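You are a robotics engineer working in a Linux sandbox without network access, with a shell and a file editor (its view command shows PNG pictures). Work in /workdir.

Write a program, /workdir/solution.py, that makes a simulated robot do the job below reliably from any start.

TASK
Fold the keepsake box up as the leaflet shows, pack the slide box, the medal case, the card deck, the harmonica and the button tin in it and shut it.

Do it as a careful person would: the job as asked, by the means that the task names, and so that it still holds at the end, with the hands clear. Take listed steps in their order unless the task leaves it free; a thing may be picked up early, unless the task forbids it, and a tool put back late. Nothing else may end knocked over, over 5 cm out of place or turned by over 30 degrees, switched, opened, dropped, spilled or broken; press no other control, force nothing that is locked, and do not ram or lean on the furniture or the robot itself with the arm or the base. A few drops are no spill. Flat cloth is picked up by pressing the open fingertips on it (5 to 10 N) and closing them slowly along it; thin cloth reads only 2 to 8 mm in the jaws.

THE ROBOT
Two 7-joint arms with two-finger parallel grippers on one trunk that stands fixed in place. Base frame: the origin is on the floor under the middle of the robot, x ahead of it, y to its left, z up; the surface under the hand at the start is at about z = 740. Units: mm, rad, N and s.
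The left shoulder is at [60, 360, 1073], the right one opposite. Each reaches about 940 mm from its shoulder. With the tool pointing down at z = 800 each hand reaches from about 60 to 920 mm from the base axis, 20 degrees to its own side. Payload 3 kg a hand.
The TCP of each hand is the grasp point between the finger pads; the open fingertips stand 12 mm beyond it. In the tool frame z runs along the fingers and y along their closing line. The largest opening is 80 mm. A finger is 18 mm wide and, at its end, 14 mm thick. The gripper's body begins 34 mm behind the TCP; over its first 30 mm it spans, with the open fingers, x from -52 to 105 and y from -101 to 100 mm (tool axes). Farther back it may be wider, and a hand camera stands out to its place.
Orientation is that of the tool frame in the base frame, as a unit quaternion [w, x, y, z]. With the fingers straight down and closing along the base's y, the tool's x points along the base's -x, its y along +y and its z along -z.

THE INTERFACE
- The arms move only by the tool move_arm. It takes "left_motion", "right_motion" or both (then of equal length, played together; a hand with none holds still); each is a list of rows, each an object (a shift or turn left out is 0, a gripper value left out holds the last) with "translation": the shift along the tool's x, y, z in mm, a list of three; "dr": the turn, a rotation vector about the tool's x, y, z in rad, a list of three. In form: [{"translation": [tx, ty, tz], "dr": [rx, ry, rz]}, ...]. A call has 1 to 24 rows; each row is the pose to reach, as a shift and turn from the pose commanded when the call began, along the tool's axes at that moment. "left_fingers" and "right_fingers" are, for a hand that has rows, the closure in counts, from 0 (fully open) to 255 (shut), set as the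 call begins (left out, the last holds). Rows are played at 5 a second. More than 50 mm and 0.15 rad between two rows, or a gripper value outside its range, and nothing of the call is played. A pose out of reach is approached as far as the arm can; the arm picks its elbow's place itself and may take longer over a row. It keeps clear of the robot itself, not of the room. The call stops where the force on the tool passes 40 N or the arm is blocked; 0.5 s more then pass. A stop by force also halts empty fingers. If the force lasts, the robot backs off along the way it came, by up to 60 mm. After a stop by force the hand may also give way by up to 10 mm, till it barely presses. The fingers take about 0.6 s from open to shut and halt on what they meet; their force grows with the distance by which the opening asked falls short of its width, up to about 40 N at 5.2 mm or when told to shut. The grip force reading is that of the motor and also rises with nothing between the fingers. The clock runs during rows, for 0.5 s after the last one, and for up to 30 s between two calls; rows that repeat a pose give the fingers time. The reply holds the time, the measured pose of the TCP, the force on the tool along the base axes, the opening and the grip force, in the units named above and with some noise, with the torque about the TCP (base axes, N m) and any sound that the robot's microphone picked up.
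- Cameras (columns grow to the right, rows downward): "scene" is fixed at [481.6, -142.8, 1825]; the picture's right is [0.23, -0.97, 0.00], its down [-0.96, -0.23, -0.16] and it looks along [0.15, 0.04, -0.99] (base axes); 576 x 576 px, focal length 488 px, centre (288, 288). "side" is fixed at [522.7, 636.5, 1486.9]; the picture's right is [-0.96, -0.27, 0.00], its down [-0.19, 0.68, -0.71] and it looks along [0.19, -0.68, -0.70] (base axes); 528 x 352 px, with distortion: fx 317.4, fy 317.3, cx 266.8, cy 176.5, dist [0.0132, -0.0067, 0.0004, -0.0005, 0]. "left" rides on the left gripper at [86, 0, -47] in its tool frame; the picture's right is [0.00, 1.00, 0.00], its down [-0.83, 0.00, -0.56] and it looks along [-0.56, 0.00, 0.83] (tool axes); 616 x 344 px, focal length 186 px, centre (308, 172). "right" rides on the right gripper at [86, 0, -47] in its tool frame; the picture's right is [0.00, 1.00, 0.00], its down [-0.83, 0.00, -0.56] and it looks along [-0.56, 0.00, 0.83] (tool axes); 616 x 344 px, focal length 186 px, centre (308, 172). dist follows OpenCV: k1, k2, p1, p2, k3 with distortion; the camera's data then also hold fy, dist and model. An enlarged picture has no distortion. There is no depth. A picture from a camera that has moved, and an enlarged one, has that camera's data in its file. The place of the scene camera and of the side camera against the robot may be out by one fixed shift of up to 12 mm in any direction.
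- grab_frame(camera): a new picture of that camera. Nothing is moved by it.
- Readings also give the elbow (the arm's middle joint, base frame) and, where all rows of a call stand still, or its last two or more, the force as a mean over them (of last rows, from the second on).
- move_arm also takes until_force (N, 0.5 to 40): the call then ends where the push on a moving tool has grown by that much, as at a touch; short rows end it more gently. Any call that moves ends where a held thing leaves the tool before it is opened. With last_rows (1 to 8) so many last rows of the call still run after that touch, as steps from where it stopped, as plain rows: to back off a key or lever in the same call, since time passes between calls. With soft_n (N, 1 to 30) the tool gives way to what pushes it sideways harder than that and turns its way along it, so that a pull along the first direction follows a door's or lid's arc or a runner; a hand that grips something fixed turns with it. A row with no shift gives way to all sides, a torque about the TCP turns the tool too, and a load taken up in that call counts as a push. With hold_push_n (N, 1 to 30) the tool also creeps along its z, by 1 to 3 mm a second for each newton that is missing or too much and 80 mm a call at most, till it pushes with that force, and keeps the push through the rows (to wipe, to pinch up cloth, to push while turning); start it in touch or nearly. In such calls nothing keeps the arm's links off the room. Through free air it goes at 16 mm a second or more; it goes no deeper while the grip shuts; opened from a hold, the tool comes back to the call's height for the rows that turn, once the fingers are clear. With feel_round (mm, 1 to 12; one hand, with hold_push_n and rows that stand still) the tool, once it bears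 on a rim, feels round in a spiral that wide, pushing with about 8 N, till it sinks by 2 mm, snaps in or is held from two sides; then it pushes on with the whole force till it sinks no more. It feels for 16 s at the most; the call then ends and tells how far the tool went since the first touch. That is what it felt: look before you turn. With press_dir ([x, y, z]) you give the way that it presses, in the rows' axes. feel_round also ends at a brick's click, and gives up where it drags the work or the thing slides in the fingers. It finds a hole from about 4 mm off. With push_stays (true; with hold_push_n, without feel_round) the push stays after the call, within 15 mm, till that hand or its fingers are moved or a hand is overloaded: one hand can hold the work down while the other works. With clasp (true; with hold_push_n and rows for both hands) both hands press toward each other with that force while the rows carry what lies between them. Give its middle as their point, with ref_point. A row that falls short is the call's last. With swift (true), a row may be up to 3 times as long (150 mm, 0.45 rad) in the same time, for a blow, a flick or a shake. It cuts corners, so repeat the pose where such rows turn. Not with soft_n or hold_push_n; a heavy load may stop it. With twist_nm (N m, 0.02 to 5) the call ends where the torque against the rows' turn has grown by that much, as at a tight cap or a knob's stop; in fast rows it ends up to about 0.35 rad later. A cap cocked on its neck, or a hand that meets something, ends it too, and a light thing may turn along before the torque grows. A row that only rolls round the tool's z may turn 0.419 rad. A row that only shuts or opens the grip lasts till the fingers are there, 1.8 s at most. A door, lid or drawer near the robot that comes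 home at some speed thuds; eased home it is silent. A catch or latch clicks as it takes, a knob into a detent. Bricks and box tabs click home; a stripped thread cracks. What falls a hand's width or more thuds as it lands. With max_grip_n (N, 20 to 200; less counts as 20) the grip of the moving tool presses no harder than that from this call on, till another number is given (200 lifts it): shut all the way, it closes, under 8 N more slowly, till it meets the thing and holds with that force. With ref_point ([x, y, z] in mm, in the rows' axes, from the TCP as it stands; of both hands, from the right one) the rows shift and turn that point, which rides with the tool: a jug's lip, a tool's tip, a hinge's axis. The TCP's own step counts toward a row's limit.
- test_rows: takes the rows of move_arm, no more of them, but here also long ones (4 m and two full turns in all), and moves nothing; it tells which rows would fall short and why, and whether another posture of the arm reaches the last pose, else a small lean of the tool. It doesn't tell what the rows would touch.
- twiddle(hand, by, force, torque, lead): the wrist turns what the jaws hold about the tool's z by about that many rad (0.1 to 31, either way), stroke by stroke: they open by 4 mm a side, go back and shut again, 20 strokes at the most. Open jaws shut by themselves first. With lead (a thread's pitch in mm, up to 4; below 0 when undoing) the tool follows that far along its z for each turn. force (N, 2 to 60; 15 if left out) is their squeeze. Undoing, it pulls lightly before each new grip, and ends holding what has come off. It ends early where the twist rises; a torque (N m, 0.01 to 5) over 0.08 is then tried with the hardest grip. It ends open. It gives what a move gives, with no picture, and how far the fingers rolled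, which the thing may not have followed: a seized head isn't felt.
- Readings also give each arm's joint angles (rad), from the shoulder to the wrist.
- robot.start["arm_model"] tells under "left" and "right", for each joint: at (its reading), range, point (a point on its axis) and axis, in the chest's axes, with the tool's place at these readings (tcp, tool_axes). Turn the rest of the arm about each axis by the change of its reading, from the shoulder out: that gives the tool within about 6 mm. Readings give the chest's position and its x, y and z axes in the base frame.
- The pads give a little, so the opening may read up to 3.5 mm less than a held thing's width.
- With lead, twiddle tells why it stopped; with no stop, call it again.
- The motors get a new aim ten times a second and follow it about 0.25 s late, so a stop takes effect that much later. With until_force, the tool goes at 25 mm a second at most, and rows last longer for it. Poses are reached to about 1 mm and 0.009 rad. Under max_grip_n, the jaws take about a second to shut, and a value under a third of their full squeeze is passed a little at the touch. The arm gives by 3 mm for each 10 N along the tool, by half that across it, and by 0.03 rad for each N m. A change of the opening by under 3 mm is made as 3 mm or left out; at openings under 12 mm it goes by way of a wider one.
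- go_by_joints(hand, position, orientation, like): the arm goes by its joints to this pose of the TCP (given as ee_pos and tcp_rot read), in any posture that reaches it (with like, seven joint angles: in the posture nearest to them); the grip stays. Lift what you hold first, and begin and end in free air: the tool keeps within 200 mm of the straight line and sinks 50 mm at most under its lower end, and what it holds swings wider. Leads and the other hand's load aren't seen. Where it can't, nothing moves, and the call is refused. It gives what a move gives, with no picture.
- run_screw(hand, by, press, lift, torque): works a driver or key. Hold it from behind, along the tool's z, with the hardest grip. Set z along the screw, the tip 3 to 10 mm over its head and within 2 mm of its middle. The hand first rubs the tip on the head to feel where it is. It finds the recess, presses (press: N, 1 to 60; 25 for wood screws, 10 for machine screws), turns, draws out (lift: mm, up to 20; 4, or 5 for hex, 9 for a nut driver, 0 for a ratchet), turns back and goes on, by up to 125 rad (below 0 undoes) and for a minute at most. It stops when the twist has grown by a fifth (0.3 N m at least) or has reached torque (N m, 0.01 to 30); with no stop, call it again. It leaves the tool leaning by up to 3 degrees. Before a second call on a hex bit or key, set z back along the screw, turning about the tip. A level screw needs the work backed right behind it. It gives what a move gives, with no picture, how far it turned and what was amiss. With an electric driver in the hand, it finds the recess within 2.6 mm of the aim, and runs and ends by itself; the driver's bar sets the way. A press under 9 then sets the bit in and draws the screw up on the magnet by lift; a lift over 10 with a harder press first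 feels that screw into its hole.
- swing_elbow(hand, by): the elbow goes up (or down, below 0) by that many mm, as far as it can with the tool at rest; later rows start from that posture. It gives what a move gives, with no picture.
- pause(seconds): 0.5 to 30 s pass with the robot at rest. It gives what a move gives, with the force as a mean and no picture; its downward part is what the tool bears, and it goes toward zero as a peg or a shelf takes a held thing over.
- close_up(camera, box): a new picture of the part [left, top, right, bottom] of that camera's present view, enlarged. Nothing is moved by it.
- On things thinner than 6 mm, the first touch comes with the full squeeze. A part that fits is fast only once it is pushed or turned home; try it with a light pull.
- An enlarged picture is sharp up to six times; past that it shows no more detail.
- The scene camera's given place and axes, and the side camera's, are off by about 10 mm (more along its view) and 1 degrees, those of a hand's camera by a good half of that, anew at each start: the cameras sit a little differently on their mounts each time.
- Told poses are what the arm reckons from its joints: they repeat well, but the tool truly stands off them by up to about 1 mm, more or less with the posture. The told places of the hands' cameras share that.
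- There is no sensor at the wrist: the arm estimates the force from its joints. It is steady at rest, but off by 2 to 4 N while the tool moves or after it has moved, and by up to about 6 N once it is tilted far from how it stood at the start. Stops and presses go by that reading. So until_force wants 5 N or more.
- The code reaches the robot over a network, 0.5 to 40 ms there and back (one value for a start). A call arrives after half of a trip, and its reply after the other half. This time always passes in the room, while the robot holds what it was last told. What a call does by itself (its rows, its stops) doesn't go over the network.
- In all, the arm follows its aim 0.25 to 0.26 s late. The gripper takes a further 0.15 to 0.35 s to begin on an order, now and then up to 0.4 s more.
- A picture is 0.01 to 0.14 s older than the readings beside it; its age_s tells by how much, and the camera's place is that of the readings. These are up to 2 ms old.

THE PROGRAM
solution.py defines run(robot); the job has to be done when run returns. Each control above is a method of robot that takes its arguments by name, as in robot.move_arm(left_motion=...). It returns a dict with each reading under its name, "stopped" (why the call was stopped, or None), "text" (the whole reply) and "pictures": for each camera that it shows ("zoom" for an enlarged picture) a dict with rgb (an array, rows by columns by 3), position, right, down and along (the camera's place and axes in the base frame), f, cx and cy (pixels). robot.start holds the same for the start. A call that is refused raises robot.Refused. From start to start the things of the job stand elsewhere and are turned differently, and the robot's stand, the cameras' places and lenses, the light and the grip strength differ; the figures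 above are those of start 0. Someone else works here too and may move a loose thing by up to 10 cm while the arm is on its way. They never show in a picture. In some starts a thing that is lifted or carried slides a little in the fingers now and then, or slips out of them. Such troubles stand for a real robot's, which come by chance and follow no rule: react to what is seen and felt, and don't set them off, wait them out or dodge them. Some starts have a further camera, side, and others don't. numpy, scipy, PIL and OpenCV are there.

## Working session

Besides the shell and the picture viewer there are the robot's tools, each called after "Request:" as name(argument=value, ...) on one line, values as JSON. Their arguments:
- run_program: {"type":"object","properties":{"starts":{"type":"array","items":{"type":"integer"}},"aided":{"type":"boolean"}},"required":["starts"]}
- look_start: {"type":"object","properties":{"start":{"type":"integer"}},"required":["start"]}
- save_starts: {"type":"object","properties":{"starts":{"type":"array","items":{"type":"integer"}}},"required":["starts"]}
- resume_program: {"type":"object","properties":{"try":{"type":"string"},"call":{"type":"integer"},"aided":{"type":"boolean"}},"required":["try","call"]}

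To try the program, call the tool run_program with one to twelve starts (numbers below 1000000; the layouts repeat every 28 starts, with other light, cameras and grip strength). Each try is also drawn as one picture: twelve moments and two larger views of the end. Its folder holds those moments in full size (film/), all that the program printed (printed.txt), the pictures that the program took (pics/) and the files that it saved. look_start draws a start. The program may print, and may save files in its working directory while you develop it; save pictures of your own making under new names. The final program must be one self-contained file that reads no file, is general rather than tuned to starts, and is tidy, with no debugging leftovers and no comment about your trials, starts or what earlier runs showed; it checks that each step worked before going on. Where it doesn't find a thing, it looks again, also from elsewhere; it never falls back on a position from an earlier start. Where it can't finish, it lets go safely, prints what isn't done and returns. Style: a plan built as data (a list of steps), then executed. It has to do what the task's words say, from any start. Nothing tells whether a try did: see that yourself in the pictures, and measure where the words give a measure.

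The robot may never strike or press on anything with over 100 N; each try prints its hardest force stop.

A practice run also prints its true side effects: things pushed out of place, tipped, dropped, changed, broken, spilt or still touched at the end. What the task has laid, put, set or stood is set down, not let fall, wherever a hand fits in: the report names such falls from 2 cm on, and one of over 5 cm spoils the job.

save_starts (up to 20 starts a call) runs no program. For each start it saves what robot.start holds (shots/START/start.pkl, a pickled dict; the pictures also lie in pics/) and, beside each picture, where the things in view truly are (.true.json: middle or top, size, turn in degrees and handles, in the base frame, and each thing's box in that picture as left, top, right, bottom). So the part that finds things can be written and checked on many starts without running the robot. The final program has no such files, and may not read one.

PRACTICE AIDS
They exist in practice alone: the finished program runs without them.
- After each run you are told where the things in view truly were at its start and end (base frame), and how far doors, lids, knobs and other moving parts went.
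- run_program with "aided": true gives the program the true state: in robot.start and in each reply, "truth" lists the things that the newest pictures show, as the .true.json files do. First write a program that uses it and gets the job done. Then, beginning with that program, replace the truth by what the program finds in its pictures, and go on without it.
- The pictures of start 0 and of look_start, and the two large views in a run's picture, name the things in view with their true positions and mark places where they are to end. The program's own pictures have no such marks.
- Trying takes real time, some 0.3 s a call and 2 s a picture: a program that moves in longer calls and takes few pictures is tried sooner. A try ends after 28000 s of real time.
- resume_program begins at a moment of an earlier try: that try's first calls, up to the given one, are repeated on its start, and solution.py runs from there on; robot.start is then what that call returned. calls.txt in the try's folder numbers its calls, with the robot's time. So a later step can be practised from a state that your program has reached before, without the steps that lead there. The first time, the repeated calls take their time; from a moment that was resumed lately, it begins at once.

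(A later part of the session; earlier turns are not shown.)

```bash
cd /workdir; wc -l src/*.py; grep -n "def " src/d_things.py src/f_job.py
```

```text
  267 src/a_base.py
  128 src/b_model.py
  238 src/c_vision.py
  122 src/d_things.py
  165 src/e_pinch.py
  481 src/f_job.py
  529 src/g_fold.py
 1930 total
src/d_things.py:7:    def is_round(self):
src/d_things.py:11:    def radius(self):
src/d_things.py:15:    def stances(self):
src/d_things.py:19:    def body(self, pose, floor=0.0, margin=0.0):
src/d_things.py:29:    def footprint(self, pose):
src/d_things.py:52:def colour_of(view, name, state, edge):
src/d_things.py:71:def fit_thing(view, thing, colour, plain, start, floor):
src/d_things.py:81:    def mask(pose, margin=0.0, top_only=False):
src/d_things.py:87:    def score(pose):
src/d_things.py:103:def find_thing(view, name, state, edge, allowed, floor=0.0):
src/f_job.py:7:def near(place, radius):
src/f_job.py:15:    def __init__(self, robot):
src/f_job.py:28:    def view(self, hand, of_load=False):
src/f_job.py:35:    def overviews(self, x=500.0, y=250.0, height=320.0):
src/f_job.py:42:    def find_blank(self):
src/f_job.py:55:    def tune_camera(self, hand):
src/f_job.py:80:    def measure(self, views, spans=None):
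src/f_job.py:104:    def look(self, hand, poses, spans=None, gap=None):
src/f_job.py:122:    def look_again(self, hand, spans=None, attempt=0):
src/f_job.py:134:    def hover(self, x, y, height, yaw=0.0):
src/f_job.py:138:    def choose_work_place(self, margin, nearest, farthest, y):
src/f_job.py:142:    def make_room(self, *place):
src/f_job.py:146:    def shift_blank(self, *place):
src/f_job.py:150:    def off_place(self):
src/f_job.py:154:    def drag(self, hand, handle, thickness, leeway):
src/f_job.py:177:    def settle(self, leeway=12.0):
src/f_job.py:181:        def handle():
src/f_job.py:188:    def hold_down(self, hand, y):
src/f_job.py:190:        def pose(height):
src/f_job.py:198:    def press_on(self, hand, pose, force):
src/f_job.py:203:    def release(self):
src/f_job.py:210:    def survey(self):
src/f_job.py:225:    def on_table(self, point):
src/f_job.py:228:    def floor_at(self, point):
src/f_job.py:235:    def sight(self, name, views, allowed, floor=0.0):
src/f_job.py:249:    def sight_below(self, hand, name, allowed, floor):
src/f_job.py:261:    def seek(self, name):
src/f_job.py:275:    def hand_for(point):
src/f_job.py:279:    def within_reach(hand, point, most=REACH - 10):
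src/f_job.py:283:    def room_round(self, points, name):
src/f_job.py:291:    def finger_room(self, name, place):
src/f_job.py:296:    def in_the_way(self, name, place):
src/f_job.py:306:    def spare_place(self, hand, name):
src/f_job.py:331:    def clear_way(self):
src/f_job.py:345:    def grasp_pose(hand, place, floor):
src/f_job.py:351:    def approach(self, name):
src/f_job.py:378:    def nearer_spot(self, hand, name):
src/f_job.py:382:        def option(swerve):
src/f_job.py:390:    def freer_spot(self, name):
src/f_job.py:392:        def merit(shift):
src/f_job.py:400:    def slide(self, hand, name, end):
src/f_job.py:406:        def pose(spot):
src/f_job.py:420:    def holds(self, hand, name):
src/f_job.py:423:    def is_centred(self, hand, name):
src/f_job.py:431:    def take(self, hand, name):
src/f_job.py:449:    def carrying_height(self):
src/f_job.py:453:    def lower(self, hand, pose):
src/f_job.py:465:    def put_down(self, hand, name, place):
```

```bash
cd /workdir; cat src/d_things.py
```

```text
# ----------------------------------------------------------------------------- the keepsakes

class Thing(namedtuple('Thing', 'length width height spot')):
    """A keepsake's size, and its spot in the box: x, y and yaw."""

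    @property
    def is_round(self):
        return self.length == self.width

    @property
    def radius(self):
        return self.width / 2 if self.is_round else float(np.hypot(self.length, self.width)) / 2

    @property
    def stances(self):
        """The shapes that it can have on a table: a narrow one may come to stand on its edge."""
        return [self] + [self._replace(width=self.height, height=self.width)] * (self.width < 2 * self.height)

    def body(self, pose, floor=0.0, margin=0.0):
        """Its corners when it lies at pose (x, y, yaw), floor above the table."""
        half = np.array([self.length, self.width]) / 2 + margin
        if self.is_round:
            ring = [unit(angle) * half for angle in range(0, 360, 20)]
        else:
            ring = [half * signs for signs in ((1, 1), (-1, 1), (-1, -1), (1, -1))]
        corners = np.array([(x, y, z) for z in (0, self.height) for x, y in ring])
        return corners @ rz(pose[2]).T + [pose[0], pose[1], TABLE + floor]

    def footprint(self, pose):
        """Points all over the part of the table that it covers."""
        grid = np.array([(x, y) for x in np.linspace(-0.5, 0.5, 7) for y in np.linspace(-0.5, 0.5, 5)])
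        if self.is_round:
            grid /= np.maximum(1, 2 * np.linalg.norm(grid, axis=1, keepdims=True))
        return grid * [self.length, self.width] @ rz(pose[2])[:2, :2].T + pose[:2]


THINGS = {
    'slide box': Thing(75, 54, 21, (38, -39, 90)),
    'medal case': Thing(70, 44, 20, (43, 42, 90)),
    'card deck': Thing(88, 56, 18, (-39, -35, 0)),
    'harmonica': Thing(100, 27, 19, (-35, 69, 0)),
    'button tin': Thing(50, 50, 20, (-41, 24, 90)),
}
COLOURS = {
    'medal case': lambda warmth, green: (warmth < -0.1) & (green + 0.12 * warmth < -0.06),
    'slide box': lambda warmth, green: (warmth > 0.55) & (green > 0.23),
    'card deck': lambda warmth, green: (warmth > 0.45) & (green < -0.17),
    'button tin': lambda warmth, green: (warmth < 0.45) & (green > np.where(abs(warmth - 0.1) < 0.15, 0.14, 0.19)),
}


def colour_of(view, name, state, edge):
    """The pixels that have the keepsake's colour, and those that plainly show something else.

    The harmonica's colour is whatever no other thing has.
    """
    silhouette = view.draw(faces(state))
    on_blank, off_blank = (cv2.dilate(part, np.ones((9, 9))) > 0 for part in (silhouette, 1 - silhouette))
    off_table = view.ground(np.stack(np.indices(view.shape)[::-1], axis=-1))[..., 0] < edge + 3
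    wood = view.green < 0.2 * view.warmth - 0.1
    blue, weight = (cv2.blur(np.float32(view.table * part), (81, 81)) for part in (view.warmth, 1))
    table = view.table & (view.warmth < 0.45 * (blue - 0.03) / (weight + 0.1))      # steel is less blue than the table
    plain = table & off_blank | np.where(on_blank, view.card & ~wood, off_table)
    colours = {other: test(view.warmth, view.green) & view.free for other, test in COLOURS.items()}
    for other in colours.keys() - {name}:
        patches = cv2.morphologyEx(np.uint8(colours[other]), cv2.MORPH_OPEN, np.ones((4, 4)))
        plain |= cv2.dilate(cv2.morphologyEx(patches, cv2.MORPH_CLOSE, np.ones((11, 11))), np.ones((5, 5))) > 0
    return colours.get(name, ~plain & view.free), plain


def fit_thing(view, thing, colour, plain, start, floor):
    """The pose near start at which the keepsake's silhouette covers its colour, and how well."""
    around = view.project(THINGS['button tin'].body((*start, 0), floor, thing.radius + 35))[0]
    low, high = np.int32(np.clip([around.min(axis=0), around.max(axis=0)], 0, None))
    window = np.s_[low[1]:high[1], low[0]:high[0]]
    colour, plain, free, glare = colour[window], plain[window], view.free[window], view.glare[window]
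    if not colour.size:
        return None, 0.0
    gain, loss = np.where(colour, 1, (0.3 + 0.4 * glare) * (free & ~plain)), plain & ~colour

    def mask(pose, margin=0.0, top_only=False):
        corners = view.project(thing.body(pose, floor, margin))[0] - low
        drawn = np.zeros(colour.shape, np.uint8)
        view.fill(drawn, corners[len(corners) // 2 * top_only:])
        return drawn > 0

    def score(pose):
        whole, top = mask(pose), mask(pose, top_only=True)
        return float(gain[whole].sum() - 0.3 * loss[whole].sum() - 0.7 * loss[top].sum())

    steps, yaws = np.diag([6.0, 6.0, 12.0]), [0, 45, 90, 135]
    if thing.is_round:
        steps, yaws = steps[:2], yaws[:1]
    trials = [ascend(score, np.array([*start, yaw]), steps, 1) for yaw in yaws]
    pose, top = ascend(score, max(trials, key=lambda trial: trial[1])[0], steps / 2, 3)
    ring = mask(pose, 20) & ~mask(pose, 7) & free
    area = cv2.contourArea(cv2.convexHull(np.float32(view.project(thing.body(pose, floor))[0])))
    if area < 60 or not ring.any():
        return None, 0.0
    return pose, float(top / area - colour[ring].mean() - (~plain & ~glare)[ring].mean() / (2 if floor else 1))


def find_thing(view, name, state, edge, allowed, floor=0.0):
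    """The keepsake's pose in the view, among the places that allowed accepts, and how well it fits."""
    thing = THINGS[name]
    colour, plain = colour_of(view, name, state, edge)
    blobs = cv2.morphologyEx(np.uint8(colour), cv2.MORPH_OPEN, np.ones((2, 2) if name in COLOURS else (4, 4)))
    blobs = cv2.morphologyEx(blobs, cv2.MORPH_CLOSE, np.ones((7, 7) if name in COLOURS else (3, 3)))
    colour = colour | (blobs > 0)
    starts = []
    for contour in cv2.findContours(blobs, cv2.RETR_LIST, cv2.CHAIN_APPROX_NONE)[0]:
        ground = view.ground(cv2.convexHull(contour)[:, 0].astype(float), floor + thing.height / 2)[:, :2]
        size = cv2.contourArea(np.float32(ground)) / (thing.length * thing.width)
        middle = (ground.min(axis=0) + ground.max(axis=0)) / 2
        if 0.2 < size < 5 and allowed(middle):
            starts.append((abs(np.log(size / 1.5)), middle))
    starts.sort(key=lambda start: start[0])
    fits = [fit_thing(view, stance, colour, plain, middle, floor)
            for _, middle in starts[:5] for stance in thing.stances]
    return max(fits, key=lambda fit: fit[1], default=(None, 0.0))
```

```bash
cd /workdir; cat src/f_job.py
```

```text
# ----------------------------------------------------------------------------------- the job

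GOOD_FIT = 0.6      # this share of the blank's silhouette has to fit the picture
GRID = np.stack(np.meshgrid(np.arange(380.0, 1000, 5), np.arange(-760.0, 760, 5), indexing='ij'), axis=-1)


def near(place, radius):
    """A test of whether a spot lies within radius of place, in plan."""
    return lambda spot: np.linalg.norm(spot - place[:2]) < radius


class Bench:
    """Seeing what lies on the table, and moving it about."""

    def __init__(self, robot):
        self.arms = Arms(robot)
        self.cameras = {hand: Camera() for hand in HANDS}
        self.gain = {}                  # of each gripper, in N for each mm that it falls short
        self.blank = Blank()
        self.work = Blank()             # where the blank is to lie while it is folded
        self.bare = np.zeros(GRID.shape[:2], bool)
        self.edge = None                # the x of the table's front edge
        self.places = {}                # of the keepsakes: x, y and yaw
        self.packed = set()
        self.held = None                # the hand and the keepsake in it
        self.holder = None              # the hand that presses the blank down

    def view(self, hand, of_load=False):
        picture = self.arms.picture(hand)
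        load = ()
        if self.held and self.held[0] == hand and not of_load:
            load = (THINGS[self.held[1]].body((0, 0, 0), -TABLE - 9 - TIP, 8) - [0, 0, 4]) * [1, 1, -1]
        return View(picture, self.cameras[hand], self.arms.flip, self.arms.pose(hand), self.arms.gap(hand), load)

    def overviews(self, x=500.0, y=250.0, height=320.0):
        for hand in HANDS:
            self.arms.travel(hand, (np.array([x, y * SIDE[hand], TABLE + height]), DOWN), gap=0)
        return [self.view(hand) for hand in HANDS]

    # ---- the blank

    def find_blank(self):
        for spot in ((500, 250, 320), (580, 300, 290), (450, 220, 340)):
            state, share = search_blank(self.overviews(*spot), self.blank.state)
            if share > 0.2:
                break
        else:
            raise GiveUp('the blank is not to be seen')
        if abs(state[2]) > 90 and not self.places:
            self.arms.mirror()
            self.cameras = {hand: self.cameras[OTHER[hand]] for hand in HANDS}
            state[1:3] = -state[1], wrap(180 - state[2])
        self.blank.state = state

    def tune_camera(self, hand):
        """Work out how the hand's camera sits, from high and low looks at the flat blank, and how hard it grips."""
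        camera = self.cameras[hand]
        for _ in range(3):
            self.arms.take_turn(hand)
            views, squeezes = [], []
            for yaw, x, y, height in ((0, -20, -110, 230), (75, 0, -90, 150), (90, -90, -30, 85), (0, -50, 110, 110),
                                      (-75, 0, 100, 150), (-90, -90, -30, 85)):
                spot = self.blank.point(x, 70 + (100 + y) * SIDE[hand], height)
                self.arms.travel(hand, (self.within_reach(hand, spot), rz(yaw * SIDE[hand]) @ DOWN), gap=0, height=85)
                views.append(self.view(hand))
                squeezes.append(self.arms.read(hand, 'finger_force'))
            self.gain[hand] = float(np.clip(np.median(squeezes) / 8.2, 2, 5))
            state, _ = coarse_pose(views, self.blank.state, 16, 3)
            for view in views:
                view.balance(state)
            for _ in range(3):
                state, share = fine_fit(views, state, pose_doubt(), camera)
            if share > 0.8:
                self.blank.state = state
                return
            camera.mount = np.zeros(6)
            self.find_blank()
        raise GiveUp(f'the pictures of the {hand} camera do not agree')

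    def measure(self, views, spans=None):
        """Fit the blank to the views; spans gives the hinges that have moved, each with its possible range."""
        spans = spans or {}
        doubt = pose_doubt(2.5, 0.8) + np.where(self.blank.state != 0, 2.0, 0.0)
        doubt[[INDEX[hinge] for hinge in spans]] = 12.0
        fits = []
        for step in (0, 8, 40):
            state = self.blank.state
            if step:
                state, _ = coarse_pose(views, state, step, 2 if step < 10 else 4)
            trials = [state]
            for hinge, span in spans.items():
                trials = [bent for trial in trials
                          for bent in coarse_angles(views, trial, hinge, *span)[:3 if len(trials) == 1 else 1]]
            fits += [(*fine_fit(views, trial, doubt), 0.05 * rank) for rank, trial in enumerate(trials)]
            covers = [sum(view.overlap(faces(fit[0])) for view in views) for fit in fits]
            merits = [share - cost + cover / max(*covers, 1) for (_, share, cost), cover in zip(fits, covers)]
            state, share, _ = fits[np.argmax(merits)]
            if share > 0.88:
                break
        if share > GOOD_FIT:
            self.blank.state = state
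        return share > GOOD_FIT

    def look(self, hand, poses, spans=None, gap=None):
        """Measure the blank from the poses that poses() gives for it, and end at the last of them."""
        from_above = []
        for attempt in range(5):
            before = self.blank.state.copy()
            views = from_above.copy()
            for point, rotation in poses():
                height = self.carrying_height() if self.held else 80
                self.arms.travel(hand, (self.within_reach(hand, point), rotation), gap, height)
                views.append(self.view(hand))
            if self.measure(views, spans):
                change = abs(self.blank.state - before)
                if max(change[:2]) < 15 and change[2] < 4:
                    return
            else:
                from_above = self.look_again(hand, spans, attempt)
        raise GiveUp('the blank is lost from sight')

    def look_again(self, hand, spans=None, attempt=0):
        """Look for the blank from higher up; returns that view, in a list, if the blank fits it."""
        spot = self.blank.point(-80, 160 if hand == 'left' else 0, max(220, self.blank.height + 40) + 30 * attempt)
        self.arms.travel(hand, (self.within_reach(hand, spot), DOWN))
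        views = [self.view(hand)]
        if self.measure(views, spans):
            return views
        state, share = search_blank(views, self.blank.state)
        if share > 0.3:
            self.blank.state = state
        return []

    def hover(self, x, y, height, yaw=0.0):
        """The pose with the fingertips at this point of the blank's frame, pointing down."""
        return tip_pose(self.blank.point(x, y, height), self.blank.axes @ rz(yaw) @ DOWN)

    def choose_work_place(self, margin, nearest, farthest, y):
        """Have the middle of the base margin in from the table's edge, as far as the hands' reach allows."""
        self.work.state[:2] = np.clip(self.edge + margin, nearest, farthest), y

    def make_room(self, *place):
        self.choose_work_place(*place)
        self.clear_way()

    def shift_blank(self, *place):
        self.choose_work_place(*place)
        self.settle(leeway=16)

    def off_place(self):
        """How far the blank is from its work place."""
        return max(np.linalg.norm(self.blank.point(0, y) - self.work.point(0, y)) for y in (-100, 250))

    def drag(self, hand, handle, thickness, leeway):
        """Draw the blank to its work place by a wall; handle() gives the hand's pose astride that wall."""
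        arms, blank = self.arms, self.blank
        for _ in range(5):
            if self.off_place() < leeway:
                return
            self.clear_way()
            arms.take_turn(hand)
            self.look(hand, lambda: [raised(handle(), 80)], gap=36)
            if self.off_place() < leeway or any(self.in_the_way(*item) for item in self.places.items()):
                continue
            p, r = handle()
            arms.move(hand, [(p - 40 * r[:, 2], r)])
            if not arms.touch(hand, (p, r), 9):
                arms.grip(hand, 0, rows=6, max_grip_n=20)
                if abs(arms.gap(hand) - thickness) < 3:
                    blank.state[:3] = self.work.state[:3]
                    arms.move(hand, [handle()], step=12, swing=2)
                arms.grip(hand, 36, max_grip_n=200)
            arms.shift(hand, -40 * arms.aim[hand][1][:, 2])
            self.look(hand, lambda: [raised(handle(), 80)])
        raise GiveUp('the blank cannot be drawn to where the hands reach it')

    def settle(self, leeway=12.0):
        """Bring the blank back to its work place by the near side wall."""
        hand = self.hand_for(self.blank.point(-100, 0))

        def handle():
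            crease = Crease(self.blank, 'near side', hand)
            out, height = 38 * unit(crease.angle)
            return crease.point(out, HALF_CARD + height), crease.tilted(crease.angle - 90)

        self.drag(hand, handle, 3.5, leeway)

    def hold_down(self, hand, y):
        """Keep the blank down with the shut fingers of one hand, which leans away from the other."""
        def pose(height):
            rotation = self.blank.axes @ rx(-15 * SIDE[hand]) @ rz(-90 * SIDE[hand]) @ DOWN
            return tip_pose(self.blank.point(0, y, height), rotation, x=HALF_FINGER)

        self.arms.take_turn(hand)
        self.look(hand, lambda: [pose(115)], gap=0)
        self.press_on(hand, pose(3), 25)

    def press_on(self, hand, pose, force):
        self.arms.move(hand, [raised(pose, 12), raised(pose, 3)])
        self.holder = hand
        self.arms.bear(hand, self.arms.force(hand) + force * UP)

    def release(self):
        if self.holder:
            hand, self.holder = self.holder, None
            self.arms.rise(hand, 110)

    # ---- the keepsakes

    def survey(self):
        """Find the table's edge, its bare parts and the keepsakes."""
        for spot in ((540, 300, 300), (650, 400, 260), (560, 220, 220)):
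            views = self.overviews(*spot)
            for view in views:
                pixels, seen = view.project(np.insert(GRID, 2, TABLE, axis=-1))
                self.bare |= seen & (view.sample(view.table, pixels) > 0.9)
            self.edge = float(GRID[np.argmax(self.bare.sum(axis=1) > 30), 0, 0])
            for name in THINGS:
                if name not in self.places:
                    self.sight(name, views, self.on_table)
            if len(self.places) == len(THINGS):
                return
        raise GiveUp('not found: ' + ', '.join(name for name in THINGS if name not in self.places))

    def on_table(self, point):
        return self.edge < point[0] < 1050 and abs(point[1]) < 720

    def floor_at(self, point):
        """How high over the table a keepsake lies there."""
        x, y, _ = self.blank.local(np.array([*point[:2], TABLE]))
        under = [THINGS[name].height for name in self.packed
                 if np.linalg.norm(THINGS[name].footprint(self.places[name]) - point[:2], axis=1).min() < 10]
        return 3.0 + max(under, default=0) if abs(x) < 100 and -105 < y < 360 else 0.0

    def sight(self, name, views, allowed, floor=0.0):
        """Note where the views show the keepsake; False if they do not."""
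        best = 0.0
        for view in views:
            pose, fit = find_thing(view, name, self.blank.state, self.edge, allowed, floor)
            if fit > 0.4 and fit - np.linalg.norm(pose[:2] - view.origin[:2]) / 2000 > best:
                best = fit - np.linalg.norm(pose[:2] - view.origin[:2]) / 2000
                self.places[name] = pose
        if best and THINGS[name].is_round:
            spot = self.places[name][:2]
            room = {yaw: min(self.finger_room(name, [*spot, yaw]), 10) - abs(yaw) / 100 for yaw in range(-90, 91, 30)}
            self.places[name] = np.append(spot, max(room, key=room.get))
        return best > 0

    def sight_below(self, hand, name, allowed, floor):
        """Sight a keepsake that the hand is over; since glare may hide it from there, also from round about."""
        if self.sight(name, [self.view(hand)], allowed, floor):
            return True
        position, rotation = self.arms.aim[hand]
        for shift in ((0, -120 * SIDE[hand], 10), (-70, -60 * SIDE[hand], 60)):
            self.arms.move(hand, [(self.within_reach(hand, position + shift), rotation)])
            if self.sight(name, [self.view(hand)], allowed, floor):
                self.arms.move(hand, [(position, rotation)])
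                return True
        return False

    def seek(self, name):
        """Look for a keepsake that is not where it was."""
        last = self.places[name]
        hand = self.hand_for(last)
        spots = [(last[0] - 60, np.clip(last[1], -420, 420), 200), (540, 300 * SIDE[hand], 300),
                 (*self.blank.point(-70, 0)[:2], 220), (640, 400 * SIDE[hand], 260), (540, -150 * SIDE[hand], 300)]
        self.arms.take_turn(hand)
        for x, y, height in spots:
            self.arms.travel(hand, (self.within_reach(hand, (max(x, 450), y, TABLE + height), 740), DOWN), gap=0)
            if self.sight(name, [self.view(hand)], self.on_table):
                return
        raise GiveUp(f'the {name} is lost from sight')

    @staticmethod
    def hand_for(point):
        return 'left' if point[1] > 40 else 'right'

    @staticmethod
    def within_reach(hand, point, most=REACH - 10):
        way = np.array(point[:2]) - SHOULDER[hand][:2]
        return np.append(SHOULDER[hand][:2] + way * min(1.0, most / np.linalg.norm(way)), point[2])

    def room_round(self, points, name):
        """The least distance, in plan, from the points to any standing card or any other keepsake on the same level."""
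        card = faces(self.blank.state)[1]
        others = [THINGS[other].footprint(place) for other, place in self.places.items()
                  if other != name and (other not in self.packed or self.floor_at(self.places[name]) < 10)]
        things = np.concatenate([card[card[:, 2] > TABLE + 12, :2], *others])
        return np.linalg.norm(points[:, None] - things, axis=2).min()

    def finger_room(self, name, place):
        """How much the open fingers have to spare beside the keepsake."""
        across = (THINGS[name].width / 2 + 14) * unit(place[2] + 90)
        return self.room_round(place[:2] + np.outer([-1, 1], across), name) - 11

    def in_the_way(self, name, place):
        """Whether the blank, on its way to the work place, or the hands there would meet the keepsake."""
        if name in self.packed:
            return False
        points = THINGS[name].footprint(place)
        now, goal = self.blank.state[:3], self.work.state[:3]
        gaps = [distance_to_blank(points, now + (goal - now) * part) for part in np.linspace(0, 1, 9)]
        by_handle = np.linalg.norm(points - self.blank.point(-160, 0)[:2], axis=1).min() < 35
        return gaps[-1] < 30 or min(gaps) < min(12, gaps[0] - 3) or by_handle

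    def spare_place(self, hand, name):
        """A place on the table for the keepsake that is near, out of the way and not by an end of the table."""
        table = np.zeros(self.bare.shape, np.uint8)
        outlines, _ = cv2.findContours(np.uint8(self.bare), cv2.RETR_EXTERNAL, cv2.CHAIN_APPROX_NONE)
        cv2.drawContours(table, outlines, -1, 1, -1)
        low, high = GRID[0, np.flatnonzero(table.sum(axis=0) > 20)[[0, -1]], 1]
        thing = THINGS[name]
        table = cv2.erode(table, np.ones((int(thing.length + 30) // 5 | 1, int(thing.width + 30) // 5 | 1)))
        options = []
        for spot in GRID[::3, ::3][table[::3, ::3] > 0]:
            if not 380 < reach(hand, spot) < 745 or spot[1] * SIDE[hand] > 600:
                continue
            place = np.append(spot, 0.0)
            points = THINGS[name].footprint(place)
            gap = min(distance_to_blank(points, self.work.state), distance_to_blank(points, self.blank.state) + 15)
            room = self.room_round(points, name) if gap > 36 else 0
            if room > 25:
                by_end = 115 - min(spot[1] - low, high - spot[1])
                cramped = np.maximum(0, [by_end, 60 - gap, 45 - room]) @ [20, 5, 5]
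                options.append((np.linalg.norm(spot - self.places[name][:2]) + cramped, place))
        for _, place in sorted(options, key=lambda option: option[0]):
            if not self.in_the_way(name, place):
                return place
        raise GiveUp(f'there is no room to put the {name} aside')

    def clear_way(self):
        """Put aside the keepsakes that lie where the blank is to be folded."""
        for name in THINGS:
            for _ in range(8):
                if not self.in_the_way(name, self.places[name]):
                    break
                hand = self.approach(name)
                place = self.spare_place(hand, name)
                if self.take(hand, name):
                    self.put_down(hand, name, place)
            else:
                raise GiveUp(f'the {name} is still in the way')

    @staticmethod
    def grasp_pose(hand, place, floor):
        yaw = wrap(place[2], 180)
        if abs(yaw) > 80:
            yaw = wrap(yaw + 90 * SIDE[hand], 180) - 90 * SIDE[hand]
        return tip_pose([place[0], place[1], TABLE + floor + 9], rz(yaw) @ DOWN)

    def approach(self, name):
        """Bring a hand over the keepsake, ready to take it, and return that hand."""
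        arms = self.arms
        for attempt in range(10):
            place = self.places[name]
            hand, floor = self.hand_for(place), self.floor_at(place)
            arms.take_turn(hand)
            far = reach(hand, place) > REACH
            if far:
                spot = self.within_reach(hand, (*place[:2], TABLE + 120), 750)
                pose = spot, rz(heading(place - SHOULDER[hand])) @ DOWN
            else:
                pose = raised(self.grasp_pose(hand, place, floor), 90)
            arms.travel(hand, pose, gap=min(80, THINGS[name].width + 18))
            if not self.sight_below(hand, name, near(place, 130), floor):
                self.seek(name)
                continue
            change, place = self.places[name] - place, self.places[name]
            if far and reach(hand, place) > REACH:
                self.slide(hand, name, self.nearer_spot(hand, name))
            elif not far and np.linalg.norm(change[:2]) < 15 and abs(wrap(change[2], 180)) < 10:
                if self.finger_room(name, place) > 0 or attempt > 5:
                    return hand
                self.slide(hand, name, self.freer_spot(name))
                self.look_again(hand)
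        raise GiveUp(f'the {name} cannot be reached')

    def nearer_spot(self, hand, name):
        """Where a keepsake can be slid to, so that the hand reaches it."""
        place = self.places[name]

        def option(swerve):
            ways = place[:2] - np.outer(np.arange(5, 260, 5), unit(heading(place - SHOULDER[hand]) + swerve))
            path = ways[:np.argmax([reach(hand, way) < REACH - 25 for way in ways]) + 1]
            room = min(self.room_round(path, name), distance_to_blank(path, self.blank.state) + 30)
            return min(room, THINGS[name].radius + 30) - abs(swerve) / 10, path[-1]

        return max(map(option, range(-45, 46, 15)), key=lambda option: option[0])[1]

    def freer_spot(self, name):
        """Where a keepsake can be slid to, so that the fingers fit beside it."""
        def merit(shift):
            place = self.places[name] + [*shift, 0]
            room = min(self.finger_room(name, place), self.room_round(THINGS[name].footprint(place), name), 12)
            return room - np.linalg.norm(shift) / 20 - 50 * (place[0] < self.edge + 40)

        shifts = [length * unit(angle) for length in (14, 28) for angle in range(0, 360, 30)]
        return self.places[name][:2] + max(shifts, key=merit)

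    def slide(self, hand, name, end):
        """Slide a keepsake to end, with the shut fingers on its top, a little ahead of its middle."""
        arms, place = self.arms, self.places[name]
        facing, top = rz(heading(place - SHOULDER[hand])), TABLE + self.floor_at(place) + THINGS[name].height
        ahead = max(0, THINGS[name].width / 2 - 16) * unit(heading(end - place[:2]))

        def pose(spot):
            lean = np.clip((reach(hand, spot) - 770) / 3.3, 8, 35)
            return tip_pose([*(spot + ahead), top], facing @ ry(-lean) @ DOWN, x=HALF_FINGER)

        start = pose(place[:2])
        arms.grip(hand, 0, rows=5)
        arms.move(hand, [(start[0] + 80 * UP + 30 * arms.inward(hand), start[1]), raised(start, 40), raised(start, 15),
                         raised(start, 3)])
        arms.bear(hand, arms.force(hand) + 12 * UP, steps=5)
        sunk = arms.aim[hand][0] - start[0]
        arms.move(hand, [(p + sunk, r) for p, r in map(pose, np.linspace(place[:2], end, 6)[1:])], step=8, swing=2.5)
        arms.rise(hand, 60)
        self.places[name] = np.append(end, place[2])

    def holds(self, hand, name):
        return any(abs(self.arms.gap(hand) - stance.width + 1) < 5 for stance in THINGS[name].stances)

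    def is_centred(self, hand, name):
        """Whether the hand's camera shows that the keepsake is held by its middle."""
        view = self.view(hand, of_load=True)
        position = self.arms.pose(hand)[0]
        floor = position[2] - TABLE - TIP - 9
        pose, fit = find_thing(view, name, self.blank.state, self.edge, near(position, 90), floor)
        return fit > 0.4 and near(position, 12)(pose[:2])

    def take(self, hand, name):
        """Grip the keepsake that the hand hovers over; False if that failed."""
        arms, place = self.arms, self.places[name]
        pose = self.grasp_pose(hand, place, self.floor_at(place))
        if abs(wrap(heading(pose[1][:, 0]) - heading(arms.aim[hand][1][:, 0]))) > 90:
            pose = pose[0], rz(180) @ pose[1]
        arms.move(hand, [raised(pose, 50), raised(pose, 22)])
        if arms.touch(hand, pose, 9):
            arms.shift(hand, 3 * UP)
        arms.grip(hand, 0, rows=6, max_grip_n=20)
        if self.holds(hand, name):
            self.held = hand, name
            return True
        arms.grip(hand, min(80, arms.gap(hand) + 15), max_grip_n=200)
        arms.rise(hand, 70)
        self.look_again(hand)
        return False

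    def carrying_height(self):
        """How high the TCP goes, so that what it holds clears the card and the other keepsakes."""
        return max(self.blank.height, 20) + 10 + 9 + TIP

    def lower(self, hand, pose):
        """Set the held keepsake down at pose and let go; False if it came to rest on something else."""
        arms = self.arms
        arms.touch(hand, raised(pose, -1), 7)
        if arms.pose(hand)[0][2] > pose[0][2] + 12:
            arms.shift(hand, 8 * UP)
            return False
        arms.grip(hand, arms.gap(hand) + 7.5, max_grip_n=200)
        self.held = None
        arms.move(hand, [raised(pose, 25), raised(pose, 100)], step=25)
        return True

    def put_down(self, hand, name, place):
        """Carry the held keepsake to a place on the table."""
        floor = self.floor_at(place)
        pose = self.grasp_pose(hand, place, floor)
        height = self.carrying_height()
        self.arms.travel(hand, raised(pose, TABLE + height - pose[0][2]), height=height)
        if not self.holds(hand, name):
            self.held = None
            self.seek(name)
        elif self.lower(hand, pose):
            self.places[name] = place
            if not self.sight_below(hand, name, near(place, 100), floor):
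                self.seek(name)
        else:
            raise Stopped(f'the {name} does not come down on the table')
```

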